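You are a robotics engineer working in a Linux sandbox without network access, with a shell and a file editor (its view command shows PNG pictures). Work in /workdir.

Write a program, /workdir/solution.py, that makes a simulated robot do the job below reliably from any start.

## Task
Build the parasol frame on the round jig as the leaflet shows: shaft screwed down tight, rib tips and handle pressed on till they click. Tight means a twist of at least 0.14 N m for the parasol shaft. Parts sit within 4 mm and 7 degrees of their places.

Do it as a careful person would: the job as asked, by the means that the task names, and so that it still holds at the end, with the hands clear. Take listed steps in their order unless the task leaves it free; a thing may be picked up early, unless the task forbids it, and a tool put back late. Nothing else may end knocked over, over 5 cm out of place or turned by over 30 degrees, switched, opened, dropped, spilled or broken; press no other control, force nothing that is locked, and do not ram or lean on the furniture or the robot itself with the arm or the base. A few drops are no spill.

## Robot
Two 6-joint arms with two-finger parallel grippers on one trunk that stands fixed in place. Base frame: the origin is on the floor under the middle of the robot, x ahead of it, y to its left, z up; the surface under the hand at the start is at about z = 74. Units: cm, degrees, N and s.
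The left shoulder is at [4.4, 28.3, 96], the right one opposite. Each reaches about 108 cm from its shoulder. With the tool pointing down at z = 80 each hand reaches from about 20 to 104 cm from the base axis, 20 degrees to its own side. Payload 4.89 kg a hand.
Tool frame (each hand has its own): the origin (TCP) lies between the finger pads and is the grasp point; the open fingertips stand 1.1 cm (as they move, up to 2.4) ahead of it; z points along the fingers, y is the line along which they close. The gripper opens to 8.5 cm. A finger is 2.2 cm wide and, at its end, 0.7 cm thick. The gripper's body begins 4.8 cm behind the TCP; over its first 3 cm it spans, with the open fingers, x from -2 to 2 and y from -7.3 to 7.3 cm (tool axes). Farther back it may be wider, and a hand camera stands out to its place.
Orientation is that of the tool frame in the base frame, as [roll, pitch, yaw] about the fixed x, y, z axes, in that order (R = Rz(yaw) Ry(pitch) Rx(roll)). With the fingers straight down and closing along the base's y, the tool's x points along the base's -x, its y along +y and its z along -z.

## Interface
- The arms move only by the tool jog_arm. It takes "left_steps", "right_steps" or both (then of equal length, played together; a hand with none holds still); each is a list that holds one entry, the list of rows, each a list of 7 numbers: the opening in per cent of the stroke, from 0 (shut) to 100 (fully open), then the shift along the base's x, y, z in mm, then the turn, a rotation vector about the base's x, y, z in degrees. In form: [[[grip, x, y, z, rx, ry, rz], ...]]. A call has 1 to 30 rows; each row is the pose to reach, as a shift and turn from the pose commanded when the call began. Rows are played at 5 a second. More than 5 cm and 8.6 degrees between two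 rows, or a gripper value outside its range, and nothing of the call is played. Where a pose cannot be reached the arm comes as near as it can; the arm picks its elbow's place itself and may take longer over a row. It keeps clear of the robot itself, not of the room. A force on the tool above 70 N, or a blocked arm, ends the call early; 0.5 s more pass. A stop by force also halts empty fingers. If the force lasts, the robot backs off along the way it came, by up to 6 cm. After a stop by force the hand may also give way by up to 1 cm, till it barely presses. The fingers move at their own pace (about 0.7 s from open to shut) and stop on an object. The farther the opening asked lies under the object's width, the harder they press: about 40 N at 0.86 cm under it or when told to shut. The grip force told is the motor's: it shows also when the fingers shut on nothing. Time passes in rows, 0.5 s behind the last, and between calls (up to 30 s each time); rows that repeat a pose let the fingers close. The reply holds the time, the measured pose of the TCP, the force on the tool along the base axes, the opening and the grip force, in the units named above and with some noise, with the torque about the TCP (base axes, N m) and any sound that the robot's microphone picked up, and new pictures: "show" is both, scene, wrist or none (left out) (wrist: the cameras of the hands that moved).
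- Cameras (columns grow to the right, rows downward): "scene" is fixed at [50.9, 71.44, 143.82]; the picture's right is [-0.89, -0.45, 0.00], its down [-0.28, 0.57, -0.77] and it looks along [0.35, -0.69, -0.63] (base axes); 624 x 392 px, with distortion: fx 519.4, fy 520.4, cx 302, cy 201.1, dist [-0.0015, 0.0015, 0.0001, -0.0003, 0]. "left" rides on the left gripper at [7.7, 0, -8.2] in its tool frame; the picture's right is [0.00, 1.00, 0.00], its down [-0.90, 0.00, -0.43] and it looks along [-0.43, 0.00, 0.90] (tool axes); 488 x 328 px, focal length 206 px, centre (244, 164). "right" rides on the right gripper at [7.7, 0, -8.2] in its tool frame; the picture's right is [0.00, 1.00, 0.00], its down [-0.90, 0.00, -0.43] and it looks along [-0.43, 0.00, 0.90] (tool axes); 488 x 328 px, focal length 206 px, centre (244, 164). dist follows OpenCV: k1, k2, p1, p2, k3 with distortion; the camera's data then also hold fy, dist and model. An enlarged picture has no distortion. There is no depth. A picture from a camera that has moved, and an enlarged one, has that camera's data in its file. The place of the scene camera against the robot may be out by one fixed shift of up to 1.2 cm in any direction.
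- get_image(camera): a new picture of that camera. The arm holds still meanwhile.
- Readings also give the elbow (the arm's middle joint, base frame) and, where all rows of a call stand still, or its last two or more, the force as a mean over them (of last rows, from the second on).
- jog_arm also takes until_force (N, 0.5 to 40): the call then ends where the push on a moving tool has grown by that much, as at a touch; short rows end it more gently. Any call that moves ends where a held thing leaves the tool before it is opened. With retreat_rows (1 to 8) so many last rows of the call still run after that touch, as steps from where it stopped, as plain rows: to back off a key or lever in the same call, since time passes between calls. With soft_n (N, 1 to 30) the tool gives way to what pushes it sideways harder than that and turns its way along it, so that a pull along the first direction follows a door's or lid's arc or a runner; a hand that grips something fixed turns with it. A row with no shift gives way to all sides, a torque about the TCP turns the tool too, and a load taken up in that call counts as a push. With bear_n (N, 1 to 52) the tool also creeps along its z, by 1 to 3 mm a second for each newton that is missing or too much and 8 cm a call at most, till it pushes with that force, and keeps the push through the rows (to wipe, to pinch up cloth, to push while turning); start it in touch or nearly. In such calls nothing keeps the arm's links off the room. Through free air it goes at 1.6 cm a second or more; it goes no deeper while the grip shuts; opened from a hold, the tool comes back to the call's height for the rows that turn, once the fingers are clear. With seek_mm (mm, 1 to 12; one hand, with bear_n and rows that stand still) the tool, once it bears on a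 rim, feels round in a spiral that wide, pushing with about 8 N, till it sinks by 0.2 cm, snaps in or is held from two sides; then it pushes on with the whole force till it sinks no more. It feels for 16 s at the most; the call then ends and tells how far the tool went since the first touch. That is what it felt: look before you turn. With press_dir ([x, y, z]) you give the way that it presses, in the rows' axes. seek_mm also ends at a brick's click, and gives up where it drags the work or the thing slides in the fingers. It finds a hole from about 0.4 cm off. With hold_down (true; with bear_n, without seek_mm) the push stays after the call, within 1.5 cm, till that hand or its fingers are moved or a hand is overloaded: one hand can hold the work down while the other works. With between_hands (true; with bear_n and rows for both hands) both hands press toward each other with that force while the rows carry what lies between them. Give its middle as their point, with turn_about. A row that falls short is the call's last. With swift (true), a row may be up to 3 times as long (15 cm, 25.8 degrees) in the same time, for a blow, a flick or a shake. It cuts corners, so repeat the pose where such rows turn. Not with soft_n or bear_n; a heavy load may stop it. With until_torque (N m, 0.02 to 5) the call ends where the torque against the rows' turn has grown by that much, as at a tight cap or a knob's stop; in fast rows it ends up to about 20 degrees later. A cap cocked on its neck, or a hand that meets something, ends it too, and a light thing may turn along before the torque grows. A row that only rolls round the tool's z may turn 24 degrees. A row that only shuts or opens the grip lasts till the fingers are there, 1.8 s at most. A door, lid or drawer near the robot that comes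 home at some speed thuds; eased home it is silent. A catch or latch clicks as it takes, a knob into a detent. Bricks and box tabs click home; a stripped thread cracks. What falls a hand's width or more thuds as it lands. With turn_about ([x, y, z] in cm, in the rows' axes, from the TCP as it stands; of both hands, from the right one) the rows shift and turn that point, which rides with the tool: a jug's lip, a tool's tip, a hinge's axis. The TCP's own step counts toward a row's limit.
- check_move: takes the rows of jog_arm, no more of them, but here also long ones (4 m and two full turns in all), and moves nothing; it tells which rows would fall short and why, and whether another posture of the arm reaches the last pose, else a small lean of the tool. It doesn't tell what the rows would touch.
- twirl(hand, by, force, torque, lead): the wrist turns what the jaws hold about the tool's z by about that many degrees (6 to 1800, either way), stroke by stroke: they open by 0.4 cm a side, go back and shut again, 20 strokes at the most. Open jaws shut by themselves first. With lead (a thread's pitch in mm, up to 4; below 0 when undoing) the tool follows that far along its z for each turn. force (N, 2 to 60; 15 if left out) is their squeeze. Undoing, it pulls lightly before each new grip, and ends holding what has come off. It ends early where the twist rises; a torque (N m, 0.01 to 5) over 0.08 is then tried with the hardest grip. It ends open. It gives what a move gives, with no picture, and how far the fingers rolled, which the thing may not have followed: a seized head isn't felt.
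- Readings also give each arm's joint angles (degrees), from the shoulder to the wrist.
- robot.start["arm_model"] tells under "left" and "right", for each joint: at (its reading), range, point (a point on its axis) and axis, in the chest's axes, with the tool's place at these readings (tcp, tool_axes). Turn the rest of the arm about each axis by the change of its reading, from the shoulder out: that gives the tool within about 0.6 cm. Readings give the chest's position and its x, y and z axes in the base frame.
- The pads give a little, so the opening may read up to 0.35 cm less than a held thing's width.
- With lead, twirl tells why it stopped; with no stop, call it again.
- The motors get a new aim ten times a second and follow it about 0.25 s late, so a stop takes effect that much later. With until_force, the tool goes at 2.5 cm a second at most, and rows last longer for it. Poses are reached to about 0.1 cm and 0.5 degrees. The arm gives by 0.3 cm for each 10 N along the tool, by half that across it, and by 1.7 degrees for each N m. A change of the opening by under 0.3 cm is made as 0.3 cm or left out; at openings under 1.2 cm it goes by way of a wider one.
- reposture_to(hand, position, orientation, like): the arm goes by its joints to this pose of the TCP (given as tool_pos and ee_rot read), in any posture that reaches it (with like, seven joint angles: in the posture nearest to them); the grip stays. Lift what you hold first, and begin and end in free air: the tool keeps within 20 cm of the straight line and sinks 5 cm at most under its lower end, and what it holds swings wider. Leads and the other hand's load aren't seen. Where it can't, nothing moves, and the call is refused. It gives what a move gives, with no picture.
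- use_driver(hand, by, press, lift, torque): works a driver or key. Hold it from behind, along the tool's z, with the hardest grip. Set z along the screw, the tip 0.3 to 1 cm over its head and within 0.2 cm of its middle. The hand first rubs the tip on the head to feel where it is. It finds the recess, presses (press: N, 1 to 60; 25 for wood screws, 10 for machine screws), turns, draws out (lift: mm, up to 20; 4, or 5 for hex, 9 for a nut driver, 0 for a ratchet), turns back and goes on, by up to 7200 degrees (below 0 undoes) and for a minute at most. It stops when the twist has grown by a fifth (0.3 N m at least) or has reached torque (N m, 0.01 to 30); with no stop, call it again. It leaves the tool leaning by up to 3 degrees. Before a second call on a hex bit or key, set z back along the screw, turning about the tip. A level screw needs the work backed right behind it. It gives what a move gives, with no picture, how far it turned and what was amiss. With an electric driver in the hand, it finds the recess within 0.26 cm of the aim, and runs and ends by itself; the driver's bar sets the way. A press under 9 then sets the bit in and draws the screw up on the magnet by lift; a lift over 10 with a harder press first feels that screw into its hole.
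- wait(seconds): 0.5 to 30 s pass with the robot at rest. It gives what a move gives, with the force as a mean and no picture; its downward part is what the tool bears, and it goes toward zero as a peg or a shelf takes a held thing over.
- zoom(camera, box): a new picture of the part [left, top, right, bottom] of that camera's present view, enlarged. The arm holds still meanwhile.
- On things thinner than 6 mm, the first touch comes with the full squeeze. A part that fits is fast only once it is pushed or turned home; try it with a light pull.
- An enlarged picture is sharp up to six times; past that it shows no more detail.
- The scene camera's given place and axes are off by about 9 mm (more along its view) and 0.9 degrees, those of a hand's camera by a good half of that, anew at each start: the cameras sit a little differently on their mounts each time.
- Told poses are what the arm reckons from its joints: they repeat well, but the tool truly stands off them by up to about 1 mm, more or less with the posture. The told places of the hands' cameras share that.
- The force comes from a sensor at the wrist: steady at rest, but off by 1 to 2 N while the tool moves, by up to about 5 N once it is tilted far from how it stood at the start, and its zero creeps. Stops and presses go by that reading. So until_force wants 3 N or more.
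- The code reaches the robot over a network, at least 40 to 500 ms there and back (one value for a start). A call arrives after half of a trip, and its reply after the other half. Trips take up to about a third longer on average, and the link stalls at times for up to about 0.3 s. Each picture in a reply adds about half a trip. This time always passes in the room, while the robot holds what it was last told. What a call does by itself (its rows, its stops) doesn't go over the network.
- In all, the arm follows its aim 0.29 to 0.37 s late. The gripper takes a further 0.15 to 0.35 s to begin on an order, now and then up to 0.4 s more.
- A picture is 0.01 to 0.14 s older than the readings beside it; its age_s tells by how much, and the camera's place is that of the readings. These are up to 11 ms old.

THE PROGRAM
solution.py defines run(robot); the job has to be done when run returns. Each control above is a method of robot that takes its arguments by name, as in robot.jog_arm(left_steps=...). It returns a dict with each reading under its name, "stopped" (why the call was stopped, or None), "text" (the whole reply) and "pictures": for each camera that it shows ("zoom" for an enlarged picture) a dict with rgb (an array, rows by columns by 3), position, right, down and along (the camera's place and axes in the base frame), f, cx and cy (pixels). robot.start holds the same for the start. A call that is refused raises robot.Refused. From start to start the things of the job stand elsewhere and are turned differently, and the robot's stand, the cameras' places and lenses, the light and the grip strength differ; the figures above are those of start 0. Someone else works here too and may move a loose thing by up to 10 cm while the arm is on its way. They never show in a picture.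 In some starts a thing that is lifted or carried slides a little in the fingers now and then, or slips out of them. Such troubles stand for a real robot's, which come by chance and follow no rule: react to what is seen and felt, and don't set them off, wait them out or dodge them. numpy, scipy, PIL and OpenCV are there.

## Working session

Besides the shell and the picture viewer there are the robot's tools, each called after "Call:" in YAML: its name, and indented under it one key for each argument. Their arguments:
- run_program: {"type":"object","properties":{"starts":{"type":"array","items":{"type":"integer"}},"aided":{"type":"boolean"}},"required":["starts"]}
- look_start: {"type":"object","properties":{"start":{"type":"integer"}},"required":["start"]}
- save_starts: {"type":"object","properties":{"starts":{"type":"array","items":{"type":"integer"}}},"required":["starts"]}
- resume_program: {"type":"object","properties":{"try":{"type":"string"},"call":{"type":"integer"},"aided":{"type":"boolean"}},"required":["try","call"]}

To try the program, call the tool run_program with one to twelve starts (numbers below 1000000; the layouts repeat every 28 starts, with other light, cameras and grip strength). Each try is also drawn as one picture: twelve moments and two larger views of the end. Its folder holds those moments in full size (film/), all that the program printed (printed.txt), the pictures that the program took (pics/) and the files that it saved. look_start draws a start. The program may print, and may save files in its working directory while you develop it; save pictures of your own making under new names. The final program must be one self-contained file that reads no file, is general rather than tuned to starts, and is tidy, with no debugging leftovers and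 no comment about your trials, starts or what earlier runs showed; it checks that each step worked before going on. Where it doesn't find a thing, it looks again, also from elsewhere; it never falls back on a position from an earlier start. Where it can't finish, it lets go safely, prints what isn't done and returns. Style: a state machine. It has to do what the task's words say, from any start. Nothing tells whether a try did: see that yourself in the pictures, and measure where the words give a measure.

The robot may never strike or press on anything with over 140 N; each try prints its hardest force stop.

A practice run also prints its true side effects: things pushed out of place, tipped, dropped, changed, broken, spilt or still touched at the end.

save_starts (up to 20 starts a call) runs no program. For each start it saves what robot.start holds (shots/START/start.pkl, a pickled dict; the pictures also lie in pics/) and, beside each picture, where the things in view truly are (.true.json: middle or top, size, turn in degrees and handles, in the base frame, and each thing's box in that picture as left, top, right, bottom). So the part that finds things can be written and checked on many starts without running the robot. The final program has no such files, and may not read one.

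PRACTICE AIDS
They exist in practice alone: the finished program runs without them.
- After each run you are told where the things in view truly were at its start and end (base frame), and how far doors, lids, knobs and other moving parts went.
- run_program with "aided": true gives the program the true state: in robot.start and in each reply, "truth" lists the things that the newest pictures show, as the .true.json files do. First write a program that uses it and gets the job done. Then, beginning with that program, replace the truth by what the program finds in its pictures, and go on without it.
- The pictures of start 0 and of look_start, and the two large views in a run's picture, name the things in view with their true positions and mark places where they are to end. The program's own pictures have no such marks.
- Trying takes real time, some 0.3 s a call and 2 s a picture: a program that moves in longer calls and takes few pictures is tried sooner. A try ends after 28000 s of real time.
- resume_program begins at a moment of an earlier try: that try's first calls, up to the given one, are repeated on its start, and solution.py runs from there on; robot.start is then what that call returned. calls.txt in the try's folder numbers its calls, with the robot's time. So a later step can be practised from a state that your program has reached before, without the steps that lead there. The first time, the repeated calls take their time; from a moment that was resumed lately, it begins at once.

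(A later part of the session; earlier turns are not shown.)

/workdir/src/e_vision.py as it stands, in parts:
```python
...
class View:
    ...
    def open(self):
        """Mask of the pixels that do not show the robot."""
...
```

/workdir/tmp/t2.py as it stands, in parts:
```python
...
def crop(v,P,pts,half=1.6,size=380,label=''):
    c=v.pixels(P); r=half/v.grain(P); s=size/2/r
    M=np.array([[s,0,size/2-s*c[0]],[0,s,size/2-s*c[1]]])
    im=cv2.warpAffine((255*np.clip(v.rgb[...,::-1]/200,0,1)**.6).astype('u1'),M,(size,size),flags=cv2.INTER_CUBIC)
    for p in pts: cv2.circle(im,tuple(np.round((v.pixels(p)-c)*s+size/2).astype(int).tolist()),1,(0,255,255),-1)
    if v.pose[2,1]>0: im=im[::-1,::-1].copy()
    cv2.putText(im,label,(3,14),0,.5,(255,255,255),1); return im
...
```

```bash
cd /workdir && cat tmp/d5.py; cat tools/sf.py; tools/tr 030_start81 207 330 m | grep -v " fit \|hold d" | cut -c1-130
```

```text
exec(open('/workdir/dev/off.py').read())
run=sys.argv[1]; a,b=int(sys.argv[2]),int(sys.argv[3]); m=np.array(eval(sys.argv[4]),float)
D,L=load(run)
idx=[i for i,l in enumerate(D['log']) if a<l['call']<=b]
vs=[(i,L[i]) for i in idx]
vs=[(i,v) for i,v in vs if np.isfinite(v.shows(green,m+ring(3,0,8))).mean()>.7]
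vs.sort(key=lambda x:x[1].grain(m))
mont([show(v,[],2,label=f'{i} {v.tag} {v.call}') for i,v in vs[:int(sys.argv[5])]],'/workdir/tmp/m.png',3,.62)
# sf.py cols scale RUN "idx" [RUN "idx" ...] : logged views with their final fits
exec(open('/workdir/dev/off.py').read())
ims=[]
for run,idx in zip(sys.argv[3::2],sys.argv[4::2]):
    D,V=load(run); L=D['log']
    for i in map(int,idx.split()):
        f=L[i].get('fits') or L[min(i+1,len(L)-1)].get('fits') or [[]]
        ims.append(show(V[i],[Thing(KINDS[n],p) for n,p in f[-1 if L[i]['tag']!='pick' else 0]],2,label=f'{run[-2:]}/{i} {V[i].tag} {V[i].side}'))
mont(ims,'/workdir/tmp/m.png',int(sys.argv[1]),float(sys.argv[2])/2)
 207 zoom right pic 72
PLAN call 207 t 578.2
 leg left rib w .4 c 0 lean 10.0 10.0 [77.64 16.37 75.34] [85.69 -8.1 77.83]
PICK call 207 t 578.2
 208 r 20 [42.06 -30.01 105.96] F [.9 .0 .4] M [.03 .14 .02] w 1.27 .0
 209 l 18 [83.26 17.51 81.93] F [-.2 .0 .4] M [.01 -.05 .0] w 1.27 .1
 210 zoom left pic 73
 211 l 12 uf [82.54 17.34 77.75] F [.0 .6 .4] M [-.06 -.01 .01] w 1.27 .0
 212 l 3 [82.54 17.34 77.75] F [.0 .4 .4] M [-.03 -.01 .01] w .41 41.7
 213 l 9 uf [82.54 17.32 81.29] F [.3 .2 -.3] M [-.01 .05 -.01] w .41 41.2
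HOVER call 213 t 596.4
 214 l 24 uf [81.25 -5.49 86.11] F [.6 .7 .0] M [-.07 .08 .0] w .41 41.3
 215 zoom left pic 74
 216 r 19 [68.81 -17.43 96.07] F [-.2 1.6 -.6] M [-.06 -.07 -.09] w 1.27 .1
 217 zoom right pic 75
INSERT call 217 t 612.4
 218 r 19 [42.06 -30.0 106.03] F [.1 .0 .1] M [.02 .03 .02] w 1.27 .0
 219 l 6 uf [81.32 -5.64 82.12] F [-.1 .5 .6] M [-.05 -.01 .01] w .41 41.5
 220 zoom left pic 76
 221 r 19 [70.17 -18.38 92.15] F [-.4 1.7 -.4] M [-.09 -.06 -.09] w 1.27 .0
 222 zoom right pic 77
 223 l 21 uf [81.28 -5.63 80.27] F [.5 .7 1.8] M [-.08 .02 .01] w .41 41.2 stopped in row 20 (left hand): the force on the tool ch
CHECK call 223 t 631.2
 224 l 3 [81.28 -5.62 80.26] F [.2 .1 .4] M [.0 .01 .02] w 1.27 .1
 225 l 7 [80.67 -5.22 84.37] F [.0 .3 -.2] M [-.03 -.03 .0] w 1.27 .0
 226 zoom left pic 78
 227 zoom right pic 79
PLAN call 227 t 634.9
 leg right rib w .4 c 0 lean 20.0 20.0 [78.86 10.36 75.39] [88.77 -8.1 77.83]
PICK call 227 t 634.9
 228 l 20 [42.03 29.95 106.01] F [.1 -.6 .4] M [.12 .01 .01] w 1.27 .0
 229 r 16 [80.81 2.46 86.49] F [.5 .2 .4] M [-.03 .09 .02] w 1.27 .0
 230 r 8 [81.76 10.93 81.64] F [.4 .0 .4] M [.0 .09 .02] w 1.27 .1
 231 zoom right pic 80
 232 r 12 uf [83.2 11.21 77.83] F [.2 .7 .4] M [-.1 .05 .0] w 1.27 .0
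 233 r 3 [83.2 11.21 77.83] F [.2 1.1 .7] M [-.15 .07 -.02] w .41 41.5
 234 r 9 uf [83.21 11.2 81.31] F [1.0 .4 -.5] M [-.05 .11 -.01] w .41 41.8
HOVER call 234 t 654.7
 235 r 8 uf [88.57 4.27 85.5] F [.1 .9 -.1] M [-.13 .02 -.02] w .41 41.7
 236 r 8 uf [92.53 -5.89 86.18] F [.2 .9 .1] M [-.12 .05 -.02] w .41 42.1
 237 zoom right pic 81
 238 l 21 [82.73 9.92 92.33] F [1.1 .6 -2.7] M [-.31 -.22 -.17] w 1.27 .1
 239 zoom left pic 82
INSERT call 239 t 671.3
 240 l 21 [42.05 30.06 105.95] F [.2 -.2 .4] M [.06 .01 .01] w 1.27 .1
 241 r 6 uf [92.62 -5.89 82.21] F [.1 .6 1.0] M [-.1 .06 .0] w .41 41.1
 242 zoom right pic 83
 243 l 21 [81.58 9.19 88.41] F [.8 .9 -2.7] M [-.34 -.23 -.16] w 1.27 .0
 244 zoom left pic 84
 245 r 3 [92.62 -5.91 82.2] F [.6 .6 .1] M [-.09 .1 .02] w .41 41.3
 246 r 21 uf [92.56 -5.93 80.36] F [.1 .4 1.9] M [-.12 .13 .02] w .41 41.7 stopped in row 21 (right hand): the force on the tool c
CHECK call 246 t 692.5
 247 r 3 [92.56 -5.92 80.36] F [.3 .7 .4] M [-.11 .06 .01] w 1.27 .0
 248 r 7 [91.35 -6.65 84.29] F [.4 .5 -.3] M [-.05 .05 .0] w 1.27 .1
 249 zoom left pic 85
 250 zoom right pic 86
PLAN call 250 t 696.3
 leg right rib w .4 c 0 lean 10.0 10.0 [79.45 7.35 75.39] [ 87.23 -10.77 77.82]
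PICK call 250 t 696.3
 251 l 21 [42.01 30.0 106.03] F [.2 .0 .7] M [.02 .01 .01] w 1.27 .0
 252 r 9 [90.24 7.22 88.92] F [-.1 .5 .2] M [-.06 -.02 .01] w 1.27 .1
 253 r 8 [83.18 8.12 81.95] F [.7 .1 1.0] M [-.02 .13 .02] w 1.27 .1
 254 zoom right pic 87
 255 r 12 uf [84.07 8.17 77.88] F [.3 -.1 .6] M [.01 .06 .04] w 1.27 .1
 256 r 3 [84.07 8.17 77.87] F [.3 .2 .8] M [-.04 .05 .03] w .41 41.3
 257 r 9 uf [84.13 8.18 81.38] F [.0 .2 -.3] M [-.03 .0 .0] w .41 41.6
HOVER call 257 t 714.9
 258 r 12 uf [81.01 3.53 86.31] F [.2 .3 .0] M [-.05 .01 .01] w .41 41.4
 259 r 12 uf [87.28 -15.37 86.18] F [.1 .2 .3] M [-.02 .02 .02] w .41 41.6
 260 zoom right pic 88
 261 l 18 [68.8 -4.86 94.22] F [.0 .6 -.3] M [-.02 -.01 -.07] w 1.27 .1
 262 l 8 [68.44 -12.58 90.22] F [-.2 1.0 .0] M [-.02 .04 -.14] w 1.27 .0
 263 zoom left pic 89
INSERT call 263 t 736.2
 264 l 10 [72.15 6.9 93.5] F [-.2 .3 .2] M [.01 .03 -.03] w 1.27 .1
 265 l 18 [42.02 30.02 106.0] F [.1 .1 .1] M [.0 .02 .01] w 1.27 .0
 266 r 6 uf [87.2 -15.4 82.24] F [.0 -.3 .9] M [.06 .0 .03] w .41 41.0
 267 zoom right pic 90
 268 l 17 [67.11 1.93 91.17] F [-.3 .9 .3] M [-.05 .05 -.08] w 1.27 .0
 269 l 9 [68.58 -13.14 88.4] F [.1 .5 -.2] M [.0 .03 -.08] w 1.27 .1
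 270 zoom left pic 91
 271 r 3 [87.19 -15.41 82.24] F [.4 -.5 1.1] M [.1 .07 .02] w .41 40.9
 272 r 21 uf [87.27 -15.4 80.37] F [-.1 -.2 1.7] M [.11 .02 .02] w .41 41.3 stopped in row 20 (right hand): the force on the tool 
CHECK call 272 t 760.9
 273 r 3 [87.27 -15.4 80.37] F [.1 -.2 .9] M [.04 .02 .03] w 1.27 .1
 274 r 7 [87.24 -14.68 84.49] F [.4 -.2 -.1] M [.04 .05 -.01] w 1.27 .0
 275 zoom left pic 92
 276 zoom right pic 93
PLAN call 276 t 764.7
 leg left rib w .4 c 0 lean 20.0 20.0 [77. 19.46 75.37] [87.23 -7.21 77.83]
PICK call 276 t 764.7
 277 r 19 [42.06 -30.03 106.0] F [-.1 .1 .7] M [.0 -.01 .02] w 1.27 .0
 278 l 16 [79.62 -3.78 87.26] F [-.5 -.5 .4] M [.1 -.05 .03] w 1.27 .1
 279 l 12 [83.56 20.81 81.69] F [.1 -.3 .0] M [.07 .0 -.04] w 1.27 .2
 280 zoom left pic 94
 281 l 12 uf [82.12 20.41 77.75] F [.2 -.3 .5] M [.06 .0 -.02] w 1.27 .1
 282 l 3 [82.12 20.41 77.76] F [.2 -.3 .5] M [.06 .0 -.03] w .41 41.7
 283 l 9 uf [82.12 20.39 81.22] F [.0 -.2 -.4] M [.05 .02 -.05] w .41 42.1
HOVER call 283 t 784.8
 284 l 14 uf [87.94 8.92 86.58] F [.3 .3 -.6] M [-.05 .03 -.01] w .41 41.9
 285 l 8 uf [87.16 -1.98 86.09] F [-.1 .7 -1.0] M [-.12 -.04 .02] w .41 41.3
 286 zoom left pic 95
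 287 r 19 [68.6 -3.35 92.35] F [2.0 1.7 -.5] M [-.07 .03 -.14] w 1.27 .1
 288 zoom right pic 96
INSERT call 288 t 802.7
 289 r 20 [41.99 -29.96 106.01] F [.0 -.1 .4] M [.02 .01 .02] w 1.27 .1
 290 l 6 uf [87.26 -1.95 82.19] F [.6 .4 -1.0] M [-.09 .04 -.02] w .41 42.1
 291 zoom left pic 97
 292 r 18 [70.69 -4.82 92.36] F [2.3 1.5 -.2] M [-.1 .14 -.1] w 1.27 .1
 293 zoom right pic 98
 294 l 21 uf [87.23 -1.95 80.27] F [-.4 .0 -.1] M [-.09 -.04 .04] w .41 41.9 stopped in row 20 (left hand): the force on the tool 
CHECK call 294 t 821.5
 295 l 3 [87.23 -1.96 80.27] F [.2 .1 -.7] M [-.03 -.02 .0] w 1.27 .0
 296 l 7 [87.22 -.52 84.19] F [-.2 .2 -1.6] M [-.09 -.07 .03] w 1.27 .0
 297 zoom left pic 99
 298 zoom right pic 100
SURVEY call 298 t 825.3
 299 r 18 [42.01 -30.03 106.01] F [-.1 .2 -.1] M [-.02 -.03 .03] w 1.27 .0
 300 l 8 [86.31 1.9 87.77] F [-.2 -.4 -1.6] M [.01 -.05 .01] w 1.27 .1
 301 l 14 [88.12 37.04 99.8] F [.0 -.4 -1.0] M [.02 -.02 .01] w 1.27 .0
 302 get_image left pic 101
 303 zoom left pic 102
 304 l 30 [87.55 23.9 100.6] F [.1 .5 .1] M [-.05 .0 .01] w 1.27 .1
 305 l 2 [87.55 23.91 100.6] F [-.3 .0 -.4] M [-.01 -.04 .03] w 1.27 .2
 306 get_image left pic 103
 307 zoom left pic 104
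 308 l 17 [84.28 12.79 100.61] F [.5 -.1 -.9] M [.01 .04 .0] w 1.27 .1
 309 get_image left pic 105
 310 zoom left pic 106
 311 l 15 [64.69 -4.61 88.67] F [-.4 .1 .5] M [.03 .06 .01] w 1.27 .1
 312 get_image left pic 107
 313 zoom left pic 108
 314 l 26 [42.04 29.96 106.01] F [.3 -.4 .2] M [.09 .05 .01] w 1.27 .1
 315 r 25 [81.98 -18.25 99.83] F [-.6 .7 .3] M [-.12 -.08 .0] w 1.27 .2
 316 get_image right pic 109
 317 zoom right pic 110
 318 r 17 [85.53 -25.28 100.86] F [-.2 .3 .4] M [-.05 -.01 .02] w 1.27 .1
 319 get_image right pic 111
 320 zoom right pic 112
 321 r 15 [86.41 -40.46 99.88] F [-.6 .7 .1] M [-.09 -.07 .01] w 1.27 .1
 322 get_image right pic 113
 323 zoom right pic 114
 324 r 24 [84.93 -45.79 100.79] F [.0 .7 .1] M [-.1 .01 .02] w 1.27 .1
 325 get_image right pic 115
 326 zoom right pic 116
 327 r 12 [83.32 -49.7 100.67] F [.2 -.1 .6] M [.03 .05 .01] w 1.27 .1
 328 get_image right pic 117
 329 zoom right pic 118
 found rib None
PLAN call 329 t 881.8
 !! a rib is not in sight
RECOVER call 329 t 881.8
SURVEY call 329 t 881.8
 330 r 19 [42.01 -30.0 105.94] F [.4 -.4 .3] M [.06 .04 .03] w 1.27 .1
```

```bash
cd /workdir && OMP_NUM_THREADS=1 timeout 300 python3 tools/sf.py 3 1.0 030_start81 "69 70 71 72 75 77 78 79 81 82 83 84" && python3 -c "
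from PIL import Image; print(Image.open('/workdir/tmp/m.png').size)"
```

```text
(1464, 1312)
```

View /workdir/tmp/m.png

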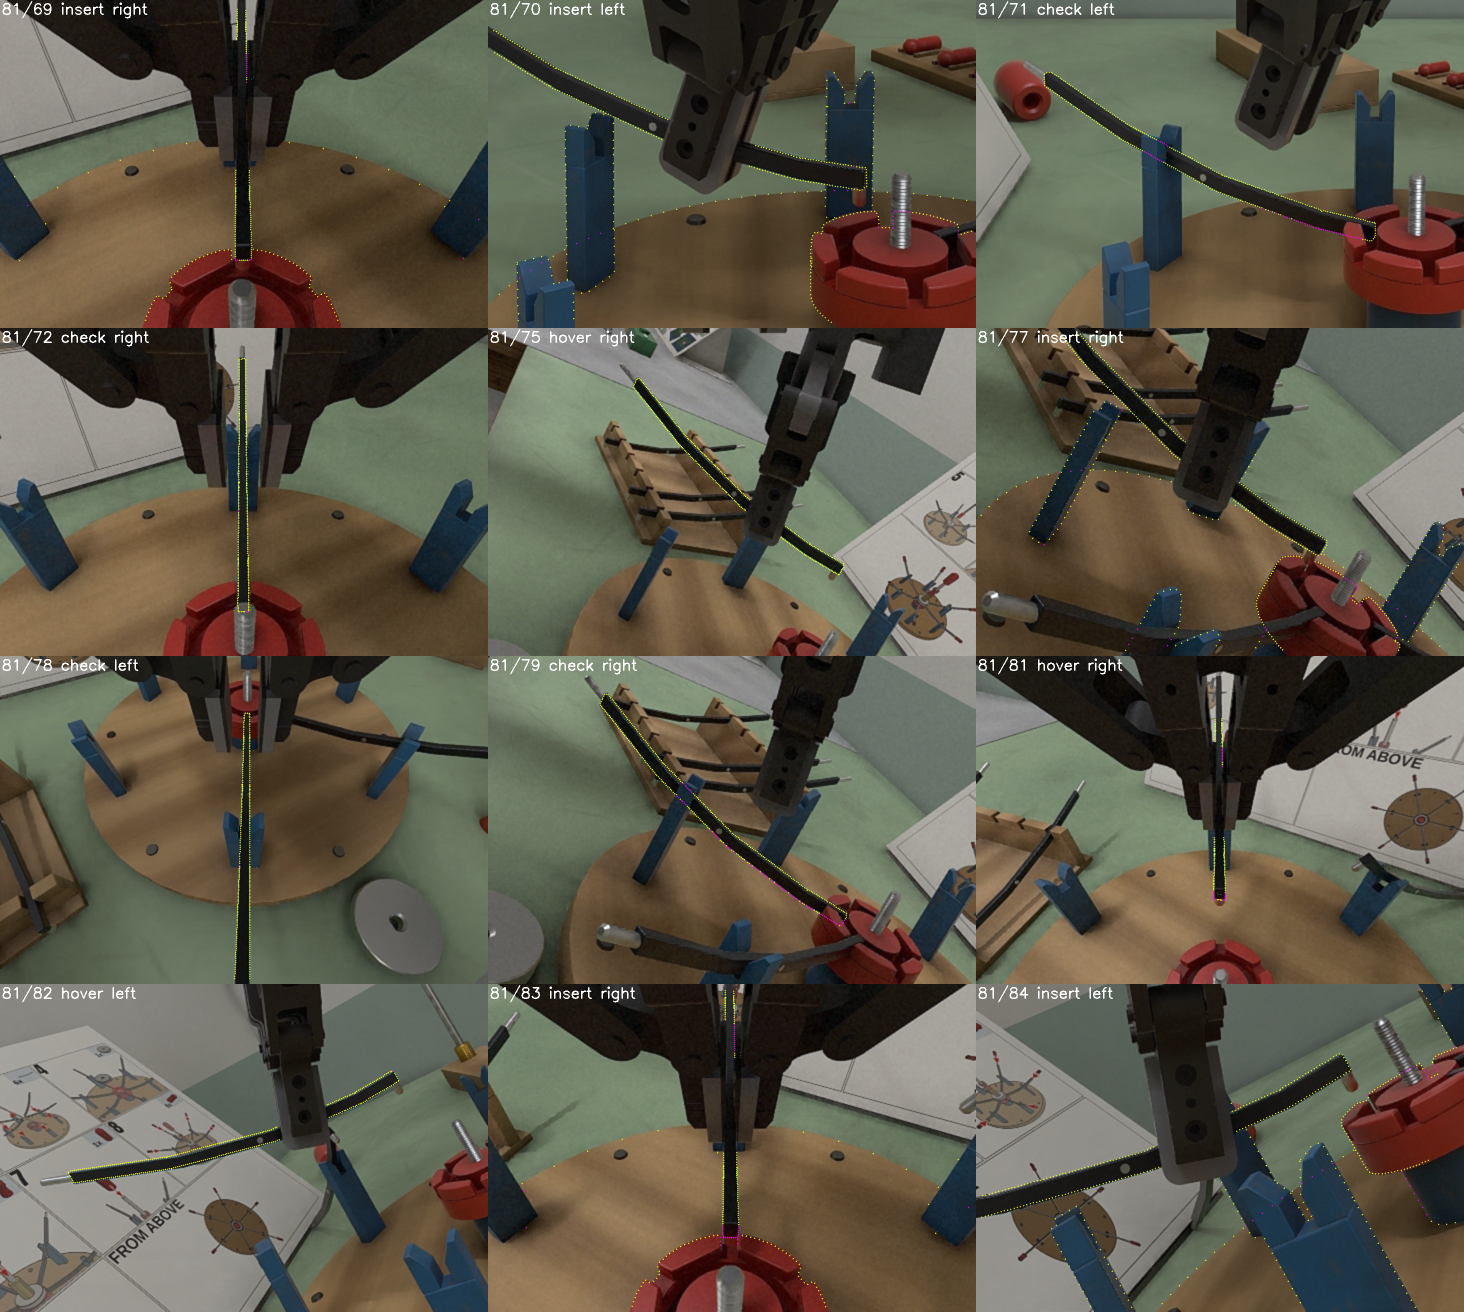

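```bash
cd /workdir && ls runs/030_start81/pics | sed -n '135,175p' | tr '\n' ' '; sed -n '205,232p' runs/030_start81/calls.txt | cut -c1-200; python3 - <<'P'
from PIL import Image
a=Image.open('runs/030_start81/film/06_584s.png'); print(a.size)
w,h=a.size
a.crop((int(w*.25),int(h*.25),int(w*.6),int(h*.75))).resize((int(w*.35*5),int(h*.5*5)),Image.LANCZOS).save('tmp/m.png')
P
```

```text
214_zoom.json 214_zoom.png 221_zoom.json 221_zoom.png 223_zoom.json 223_zoom.png 226_zoom.json 226_zoom.png 228_zoom.json 228_zoom.png 238_zoom.json 238_zoom.png 240_zoom.json 240_zoom.png 245_zoom.json 245_zoom.png 246_zoom.json 246_zoom.png 250_zoom.json 250_zoom.png 255_zoom.json 255_zoom.png 257_zoom.json 257_zoom.png 261_zoom.json 261_zoom.png 263_zoom.json 263_zoom.png 267_zoom.json 267_zoom.png 268_zoom.json 268_zoom.png 272_zoom.json 272_zoom.png 279_zoom.json 279_zoom.png 281_zoom.json 281_zoom.png 284_zoom.json 284_zoom.png 287_zoom.json 205 578.2 s jog_arm
206 578.3 s zoom
207 578.4 s zoom
208 584.5 s jog_arm
209 588.9 s jog_arm
210 588.9 s zoom
211 592.1 s jog_arm
212 593.8 s jog_arm
213 596.4 s jog_arm
214 607.3 s jog_arm
215 607.4 s zoom
216 612.4 s jog_arm
217 612.5 s zoom
218 617.4 s jog_arm
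219 620.4 s jog_arm
220 620.5 s zoom
221 625.7 s jog_arm
222 625.8 s zoom
223 631.2 s jog_arm
224 632.7 s jog_arm
225 634.9 s jog_arm
226 634.9 s zoom
227 635.0 s zoom
228 640.7 s jog_arm
229 644.7 s jog_arm
230 647.0 s jog_arm
231 647.1 s zoom
232 650.3 s jog_arm
(640, 400)
```

View /workdir/tmp/m.png

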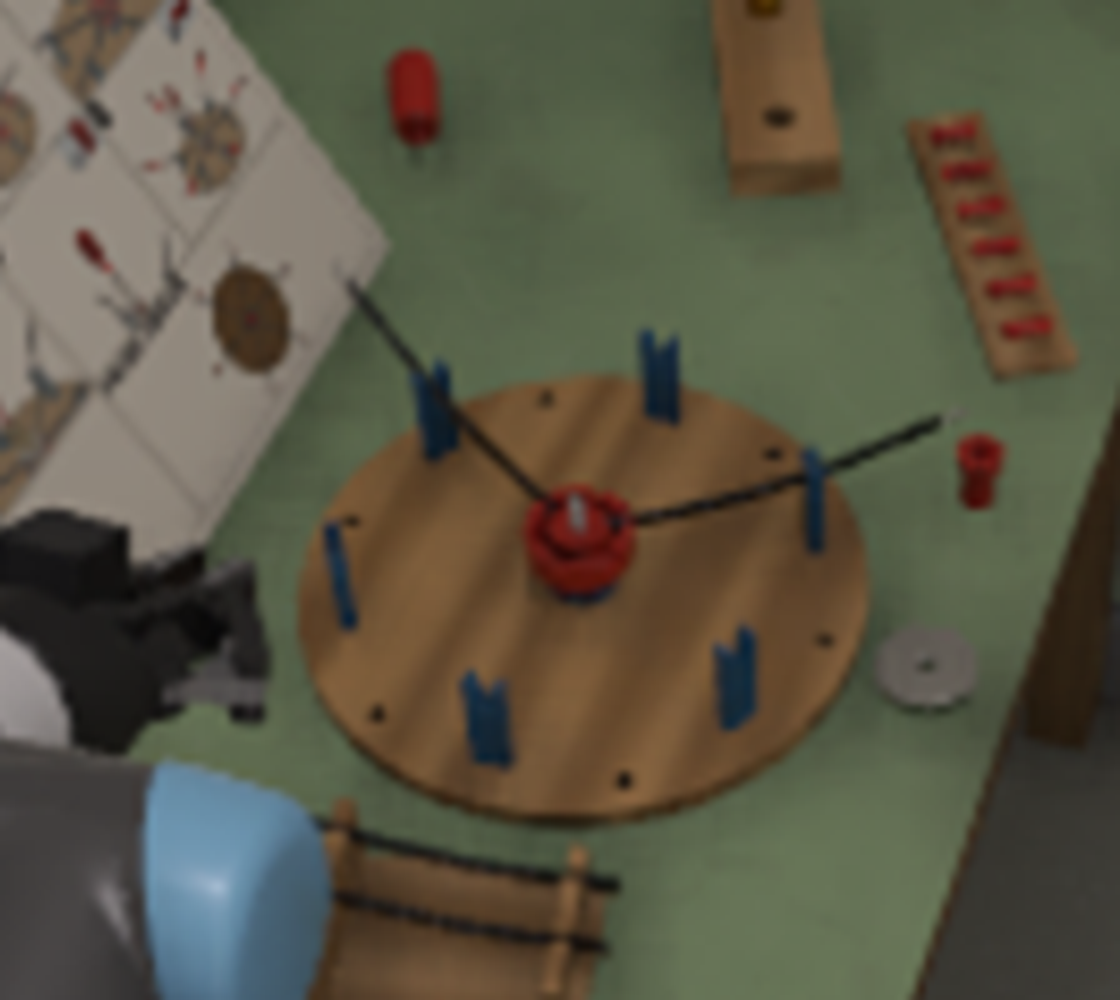

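```bash
cd /workdir && OMP_NUM_THREADS=1 timeout 300 python3 tools/sf.py 2 1.5 030_start81 "74 76 77 78 79 80"
```

```text
(no output)
```

View /workdir/tmp/m.png

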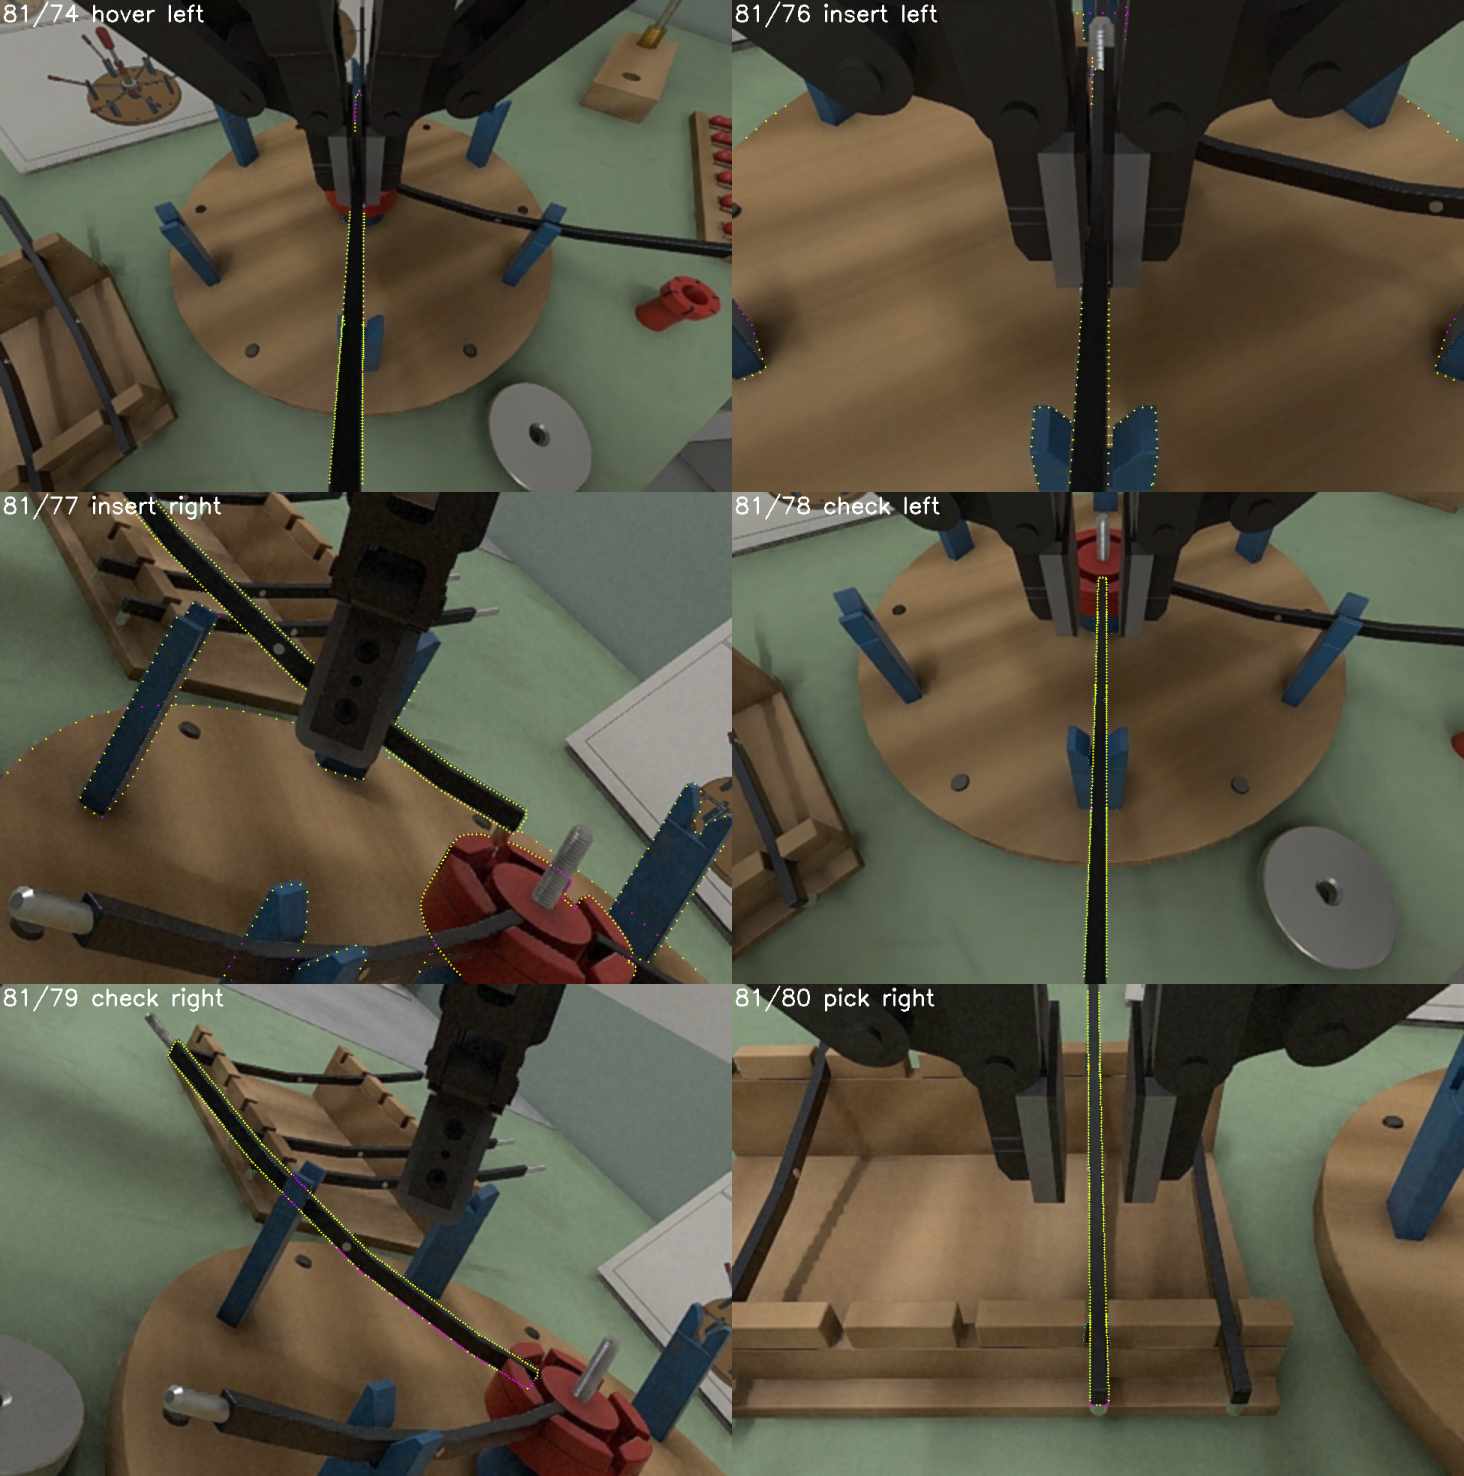

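```bash
cd /workdir && cat src/g_motion.py; cat tools/res.py; cat tmp/stop.py; cat dev/log.py | head -120
```

```text
# ---------------------------------------------------------------- moving the arms

TOUCH = 4.0
TRAVEL_MARGIN = 2.2
ARM_MARGIN = 3.0
PASSING_MARGIN = 0.8
VIEW_LEANS = np.array([6, 20, 33, 46, 58, 70, 82])
VIEW_DIRECTIONS = (turn(Z, np.arange(0, 360, 15)) @ turn(Y, 180 - VIEW_LEANS)[:, None]).reshape(-1, 4, 4)
VIEW_ROLLS = turn(Z, np.arange(0, 360, 30))
ATTITUDES = (VIEW_DIRECTIONS[:, None] @ VIEW_ROLLS).reshape(-1, 4, 4)


class Roadmap:
    """Finds an arm's way to a goal posture, `margin` clear of all things. Between postures the joints turn evenly."""

    def __init__(self, arm, goal, margin):
        self.arm, self.margin, self.solids, self.random = arm, margin, arm.cell.obstacles(arm), arm.cell.random
        self.ends = np.array([arm.joints, goal])

    def scatter(self, pose, spread, count):
        """Random poses round a pose."""
        turns = Rotation.from_rotvec(self.random.normal(0, 2.5 * spread, (count, 3)), True).as_matrix()
        return frame(self.random.normal(origin(pose), spread, (count, 3)), turns @ pose[:3, :3])

    def detours(self):
        """Postures above, behind, beside and between the ends."""
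        sign, home, random = self.arm.sign, self.arm.home, self.random
        poses = [home]
        for end in forward(sign, self.ends)[0]:
            homeward = unit((origin(home) - origin(end)) * [1, 1, 0])
            poses += [frame(up * Z + back * homeward) @ end
                      for up in (0, 2.5, 5, 9, 15, 24) for back in (0, 5, 12, 24) if up or back]
            poses += [end @ shift(z=-5), end @ shift(z=-12), *self.scatter(shift(z=6) @ end, 4.7, 30)]
        between = forward(sign, np.linspace(*self.ends, 100))[0]
        postures = inverse(sign, np.vstack([poses, frame(random.normal([0, 0, 5], [8, 8, 5], (100, 3))) @ between]))
        postures = postures[np.isfinite(postures[:, 0])]
        a, b = random.choice(postures, (2, 100))
        return np.vstack([postures, a + (b - a) * (0.7 * random.random((100, 1)) + 0.3 * random.random(a.shape))])

    def hazard(self, joints):
        """How bad it would be to lose a held part in each posture: the higher it is, the farther it may bounce."""
        arm = self.arm
        if arm.load is None:
            return np.zeros(joints.shape[:-1])
        (front, _, level), (_, left, _) = arm.cell.table
        x, y, z = np.moveaxis(apply(forward(arm.sign, joints)[0] @ arm.hold, arm.load.kind.middle), -1, 0)
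        height, inland = np.maximum(z - level, 0), np.maximum(np.minimum(x - front, left - y), -2)
        return height / 8 + 12 * np.exp(-inland / (1 + 0.4 * height))

    def toll(self, first, last):
        return 12 + swing(first, last) * (1 + self.hazard(np.linspace(first, last, 12)).mean(0))

    def needed(self, room, gone):
        """The room that is asked for at distances from an end that has so much; near a cramped end, less will do."""
        return np.clip(room - 0.15 + self.margin * gone / 30, np.minimum(room - 0.15 + gone / 8, 0.15), self.margin)

    def snag(self, first, last):
        """The posture between two others that lacks the most room, if any does. A narrow way is gone over twice."""
        for step in (1.3, 0.4):
            path = np.linspace(first, last, int(swing(first, last) / step) + 5)
            room, gone = self.arm.room(path, self.solids), swing(first, path)
            lack = np.minimum(self.needed(room[0], gone), self.needed(room[-1], gone[::-1])) - room
            if lack.max() > 0:
                return path[lack.argmax()]
            if room.min() > 0.5:
                break
        return None

    def search(self):
        """The postures of a cheap free way, or None. Only the stretches of the cheapest way so far are checked."""
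        if self.arm.room(self.ends, self.solids)[1] < -0.3:
            return None
        detours = self.detours()
        nodes = np.vstack([self.ends, detours[self.arm.room(detours, self.solids) > self.margin]])
        lengths, hazards = swing(nodes[:, None], nodes), self.hazard(nodes)
        costs = 12 + lengths * (1 + (hazards[:, None] + hazards) / 2)
        checked = np.zeros(costs.shape, bool)
        while checked.sum() < 400:
            before, way = dijkstra(costs, indices=0, return_predecessors=True)[1], [1]
            if before[1] < 0:
                break
            while way[0] != 0:
                way.insert(0, before[way[0]])
            unchecked = [edge for edge in zip(way, way[1:]) if not checked[edge]]
            if not unchecked:
                return nodes[way]
            for i, j in unchecked:
                checked[i, j] = True
                if (snag := self.snag(nodes[i], nodes[j])) is None:
                    costs[i, j] = self.toll(nodes[i], nodes[j])
                else:
                    away = swing(nodes, snag)
                    passing = np.sqrt(np.abs(away[:, None] + away - lengths) * lengths / 2)
                    costs *= 1 + 0.12 * np.exp(-passing / 6) * ~checked
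                    costs[i, j] = 0
        return None

    def ease(self, way):
        """Shifts the corners of a way, a little at a time, to where it costs less and a long load has room to spare."""
        sign = self.arm.sign
        self.margin += self.arm.load.kind.radius / 10
        for spread, i in itertools.product(np.geomspace(3, 0.8, 8), range(1, len(way) - 1)):
            trials = np.vstack([way[i], inverse(sign, self.scatter(forward(sign, way[i])[0], spread, 40))])
            tolls = self.toll(way[i - 1], trials) + self.toll(trials, way[i + 1])
            for trial in trials[np.argsort(tolls)[:(tolls < tolls[0]).sum():3]]:
                if (self.arm.room(trial[None], self.solids)[0] > self.margin
                        and self.snag(way[i - 1], trial) is None and self.snag(trial, way[i + 1]) is None):
                    way[i] = trial
                    break
        return way


class Arm:
    """One arm with its gripper; `load` is the thing it holds and `hold` that thing's pose in the tool frame.

    While the other arm works it waits at `home`, or at the pose `offer` if it holds its load out to be taken.
    """

    def __init__(self, cell, side):
        self.cell, self.side, self.sign = cell, side, 1 if side == "right" else -1
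        self.opening = min(self.width, STROKE)
        self.load = self.hold = self.station = self.offer = None
        self.home = shift(42, -30 * self.sign, 106) @ DOWN
        self.lens = Lens()
        self.first_view = View(cell.readings["pictures"][side], self.lens, self.solids)
        self.camera = inv(self.pose) @ self.first_view.told

    def reading(self, name):
        return np.array(self.cell.readings[f"{self.side}_{name}"], float)

    @property
    def pose(self):
        return frame(self.reading("tool_pos"), Rotation.from_euler("xyz", self.reading("ee_rot"), True).as_matrix())

    @property
    def joints(self):
        return np.delete(self.reading("joint angles"), 2)

    @property
    def width(self):
        return float(self.reading("gripper_width"))

    @property
    def force(self):
        return self.reading("wrist_force")

    @property
    def gripping(self):
        return self.width > self.opening + 0.1 and self.reading("grip_force") > 5

    @property
    def other(self):
        return self.cell.left if self is self.cell.right else self.cell.right

    @property
    def solids(self):
        links = forward(self.sign, self.joints)[1]
        return moved(self.pose, hand_solids(self.width)) + [capsule(*link) for link in links]

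    @property
    def waiting(self):
        return self.home if self.offer is None else self.offer

    @property
    def margin(self):
        return ARM_MARGIN if self.offer is None else PASSING_MARGIN

    @property
    def parked(self):
        """The room that the arm takes up while it waits."""
        links = forward(self.sign, inverse(self.sign, self.waiting))[1]
        hand = hand_solids(STROKE if self.offer is None else self.width)
        return grown(moved(self.waiting, hand) + [capsule(*link) for link in links], self.margin)

    def clearance(self, joints, solids, width, cargo=None):
        """Smallest distance of arm, hand and cargo (balls in the tool frame) from the solids, for each posture."""
        pose, links = forward(self.sign, joints)
        hand = hand_balls(round(width, 1))
        hand = hand if cargo is None else np.vstack([hand, cargo])
        centres = [apply(pose, hand[:, :3])] + [np.linspace(a, b, 7, axis=-2) for a, b, _ in links]
        radii = np.concatenate([hand[:, 3]] + [np.full(7, radius + 1) for *_, radius in links])
        return gaps(solids, np.concatenate(centres, -2), radii).min(-1)

    def room(self, joints, solids):
        if self.load is None:
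            return self.clearance(joints, solids, self.opening)
        cargo = np.vstack([carried(self.load.kind, self.hold), throat(self.station.width)])
        return self.clearance(joints, solids, self.width, cargo)

    def jog(self, poses, start=None, **options):
        """Plays poses as rows; returns why the call stopped early, or None."""
        offsets, turns = difference(np.asarray(poses), self.pose if start is None else start)
        rows = np.column_stack([np.full(len(offsets), 100 * self.opening / STROKE), 10 * offsets, turns])
        return self.cell.call("jog_arm", **{f"{self.side}_steps": [rows.tolist()]}, **options)["stopped"]

    def grip(self, opening):
        self.opening = float(np.clip(opening, 0, STROKE))
        self.jog([self.pose] * 3)

    def line(self, target, step=1.5, rest=2, **options):
        """Goes straight to a pose at `step` cm a row, and stays there for `rest` rows."""
        start = self.pose
        offset, rotation = difference(target, start)
        count = int(np.clip(np.ceil(max(norm(offset) / step, norm(rotation) / 6)), 1, 30 - rest))
        shares = np.minimum(np.arange(1, count + rest + 1) / count, 1)
        return self.jog([about(origin(start), twist(share * np.r_[offset, rotation])) @ start for share in shares],
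                        **options)

    def settle(self, target):
        """Takes out what is left of the distance to a pose in free air."""
        for _ in range(3):
            offset, rotation = difference(target, self.pose)
            if norm(offset) < 0.08 and norm(rotation) < 0.5:
                return
            self.line(target)

    def play(self, poses):
        """Goes through any number of poses, a row for each, and comes to rest at the last.

        A held part may have slid in the fingers, so the arm feels for a touch and draws the part back from it.
        """
        poses = np.array([self.pose, *poses, poses[-1], poses[-1]])
        guard = {"until_force": 2 * TOUCH} if self.load else {}
        for first in range(1, len(poses), 30):
            rows = poses[first:first + 30]
            stopped = self.jog(rows, poses[first - 1], **guard)
            if stopped or not within(self.pose, rows[-1], 2, 8):
                if self.load and self.gripping:
                    offsets, turns = difference(poses, self.pose)
                    reached = (norm(offsets, axis=1) + norm(turns, axis=1) / 2).argmin()
                    self.line(poses[max(reached - 1, 0)], step=0.5)
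                raise Trouble(f"the {self.side} arm stopped on its way: {stopped or 'it fell short'}")

    def sweep(self, goal):
        """Turns the joints evenly to a posture, easing in and out."""
        path = np.linspace(self.joints, goal, 120)
        poses = forward(self.sign, path)[0]
        offsets, turns = difference(poses[1:], poses[:-1])
        effort = np.maximum.reduce([norm(offsets, axis=1) / 4.2, norm(turns, axis=1) / 7.5,
                                    np.abs(np.diff(path, axis=0)).max(1) / 9 + 1e-6])
        effort = np.r_[0, np.cumsum(effort)]
        speeds = np.r_[0.4, np.ones(int(np.ceil(effort[-1]))), 0.6, 0.25]
        shares = np.interp(np.cumsum(speeds) / speeds.sum() * effort[-1], effort, np.linspace(0, 1, 120))
        self.play(forward(self.sign, path[0] + np.outer(shares, goal - path[0]))[0])

    def route(self, goal):
        """Postures that lead to a goal posture, with as much room round them as can be had; None if there are none."""
        for share in (1, 0.5, 0.25):
            roadmap = Roadmap(self, goal, TRAVEL_MARGIN * share)
            if ways := [way for _ in range(6 if self.load else 1) if (way := roadmap.search()) is not None]:
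                way = min(ways, key=lambda way: roadmap.toll(way[:-1], way[1:]).sum())
                return (roadmap.ease(way) if self.load else way)[1:]
        return None

    def follow(self, way):
        for posture in way:
            if np.abs(posture - self.joints).max() > 0.5:
                self.sweep(posture)

    def way_to(self, target):
        goal = inverse(self.sign, target)
        return self.route(goal) if np.isfinite(goal[0]) else None

    def travel(self, target):
        if (way := self.way_to(target)) is None:
            self.cell.mishaps.append(target)
            raise Trouble(f"the {self.side} arm has no free way to {origin(target).round()}")
        self.follow(way)

    def park(self):
        """Goes to the waiting pose; if the other arm is in the way, that goes first."""
        if not within(self.pose, self.waiting, 0.5, 2):
            if self.way_to(self.waiting) is None:
                self.other.travel(self.other.waiting)
            self.travel(self.waiting)

    def box_round(self, points):
        """The part of the hand camera's present view that shows some points."""
        first = self.first_view
        size = np.array(first.raw.shape[1::-1])
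        pixels = np.clip(first.pixels(apply(first.told @ inv(self.pose @ self.camera), points)), 0, size)
        half = size / 2 * np.clip(((np.ptp(pixels, axis=0) * 1.2 + 24) / size).max(), 1 / 6, 1)
        middle = np.clip((pixels.min(0) + pixels.max(0)) / 2, half, size - half)
        return np.rint([*(middle - half), *(middle + half)]).astype(int).tolist()

    def picture(self, points=None):
        """A new view from where the hand is, enlarged to show just the points if any are given."""
        if points is None:
            picture = self.cell.call("get_image", camera=self.side)["pictures"][self.side]
        else:
            picture = self.cell.call("zoom", camera=self.side, box=self.box_round(points))["pictures"]["zoom"]
        return View(picture, self.lens, self.solids + self.other.solids)

    def face(self, target, distances, wish, aim=(-14, 0, 0), reserved=()):
        """Brings the camera to where it faces a point; `wish` gives the cost of camera poses [place, roll].

        The camera is turned by `aim` from there, so that the point shows clear of the fingers.
        The arm ends well away from the `reserved` solids.
        """
        places = np.concatenate([frame(target) @ VIEW_DIRECTIONS @ shift(z=-distance) for distance in distances])
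        cameras = places[:, None] @ VIEW_ROLLS @ twist(np.r_[0.0, 0, 0, aim])
        tools = cameras @ inv(self.camera)
        joints = inverse(self.sign, tools)
        costs = wish(cameras) + strain(joints) / 3 + np.nan_to_num(swing(self.joints, joints)) / 90
        order = np.argsort(costs, axis=None)[:min(np.isfinite(costs).sum(), 2400)]
        solids, failures = self.cell.obstacles(self) + grown(reserved, ARM_MARGIN / 2), 0
        for batch in np.array_split(order, 40):
            clear = batch[self.room(joints.reshape(-1, 6)[batch], solids) > TRAVEL_MARGIN] if len(batch) else []
            if len(clear) and failures < 3:
                way = self.route(joints.reshape(-1, 6)[clear[0]])
                if way is not None:
                    return self.follow(way)
                failures += 1
        raise Trouble(f"the {self.side} camera finds no place to look from")

    def watch(self, points, solids, avoid, reserved=()):
        """An enlarged view of points from a new place: few are hidden by the solids, none seen along `avoid`."""
        def wish(cameras):
            rays = origin(cameras[:, :1]) - points.mean(0)
            covered = hidden(solids, origin(cameras[:, :1]), points + 0.3 * unit(rays)).mean(1, keepdims=True)
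            return (7 * covered + 2.5 * ((unit(rays) @ np.transpose(avoid)) ** 2).sum(-1) + norm(rays, axis=-1) / 25
                    + 1.2 * (norm(origin(cameras) - origin(self.pose @ self.camera), axis=-1) < 11))

        self.face(points.mean(0), (22, 29, 38, 50), wish, reserved=reserved)
        return self.picture(points)


class Cell:
    """The robot with its latest readings, and what is known of the things round it."""

    def __init__(self, robot):
        self.robot, self.readings = robot, dict(robot.start)
        self.left, self.right = self.arms = Arm(self, "left"), Arm(self, "right")
        self.table, self.furniture, self.things = None, [], []
        self.clicks, self.mishaps = 0, []
        self.random = np.random.default_rng(0)

    def call(self, control, **arguments):
        reply = getattr(self.robot, control)(**arguments)
        self.readings.update(reply)
        self.clicks += any(sound in str(reply.get("heard")) for sound in ("snap", "click"))
        for arm in self.arms:
            if arm.load:
                arm.load.pose = arm.pose @ arm.hold
        return reply

    @property
    def holder(self):
        return next((arm for arm in self.arms if arm.load and arm.offer is None), None)

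    def scenery(self, *without):
        return self.furniture + [solid for thing in self.things if thing not in without for solid in thing.solids]

    def obstacles(self, arm, *without):
        return self.scenery(arm.load, *without) + grown(arm.other.solids, arm.other.margin)
# usage: res.py RUN [call]  -> builds solution.py that resumes there
import sys,pickle,glob,subprocess
S=pickle.load(open(glob.glob(f'/workdir/runs/{sys.argv[1]}/log.pkl')[0],'rb'))['snaps']
if len(sys.argv)<3: print({k:sum(i is not None for i in v['seats'])-1 for k,v in S.items()}); sys.exit()
k=int(sys.argv[2]); open('/workdir/tmp/resume.py','w').write(f'RESUME=({k},{S[k]!r})\n')
subprocess.run('tools/mk.sh src/*.py dev/log.py dev/j1.py tmp/resume.py '+' '.join(sys.argv[3:]),shell=True,cwd='/workdir')
_plan9=Job.plan
def plan9(self):
    if self.shaft.part or self.steps[2][0].part: return State.FINISH
    return _plan9(self)
Job.plan=plan9
import pickle,time,traceback
np.set_printoptions(precision=2,suppress=True,linewidth=200)
LOG=[]; TAG=['']; TRUTH={}; EXTRA={}
def six(M): return np.r_[origin(M),rotation_vector(M[:3,:3])]
_call=Cell.call
def call(self,control,**a):
    r=_call(self,control,**a)
    if r.get('pictures') and control in('zoom','get_image'):
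        p=list(r['pictures'].values())[0]; arm=getattr(self,a['camera'])
        LOG.append(dict({k:v for k,v in p.items() if k!='rgb'},call=NCALL[0],tag=TAG[0],side=a['camera'],read={k:v for k,v in self.readings.items() if k not in('pictures','text','arm_model')},
                        lens=(arm.lens.mount,arm.lens.scale,arm.lens.gain),things=[(t.kind.name,t.pose.copy()) for t in self.things]))
        with open(f'img{(len(LOG)-1)//150}.bin','ab') as f:
            b=cv2.imencode('.jpg',p['rgb'],[cv2.IMWRITE_JPEG_QUALITY,98,cv2.IMWRITE_JPEG_SAMPLING_FACTOR,cv2.IMWRITE_JPEG_SAMPLING_FACTOR_444])[1].tobytes()
            LOG[-1]['img']=(f.name,f.tell(),len(b)); f.write(b)
    return r
Cell.call=call
def dump(robot):
    pickle.dump(dict(log=LOG,start=robot.start,**EXTRA),open('log.pkl','wb'))
```

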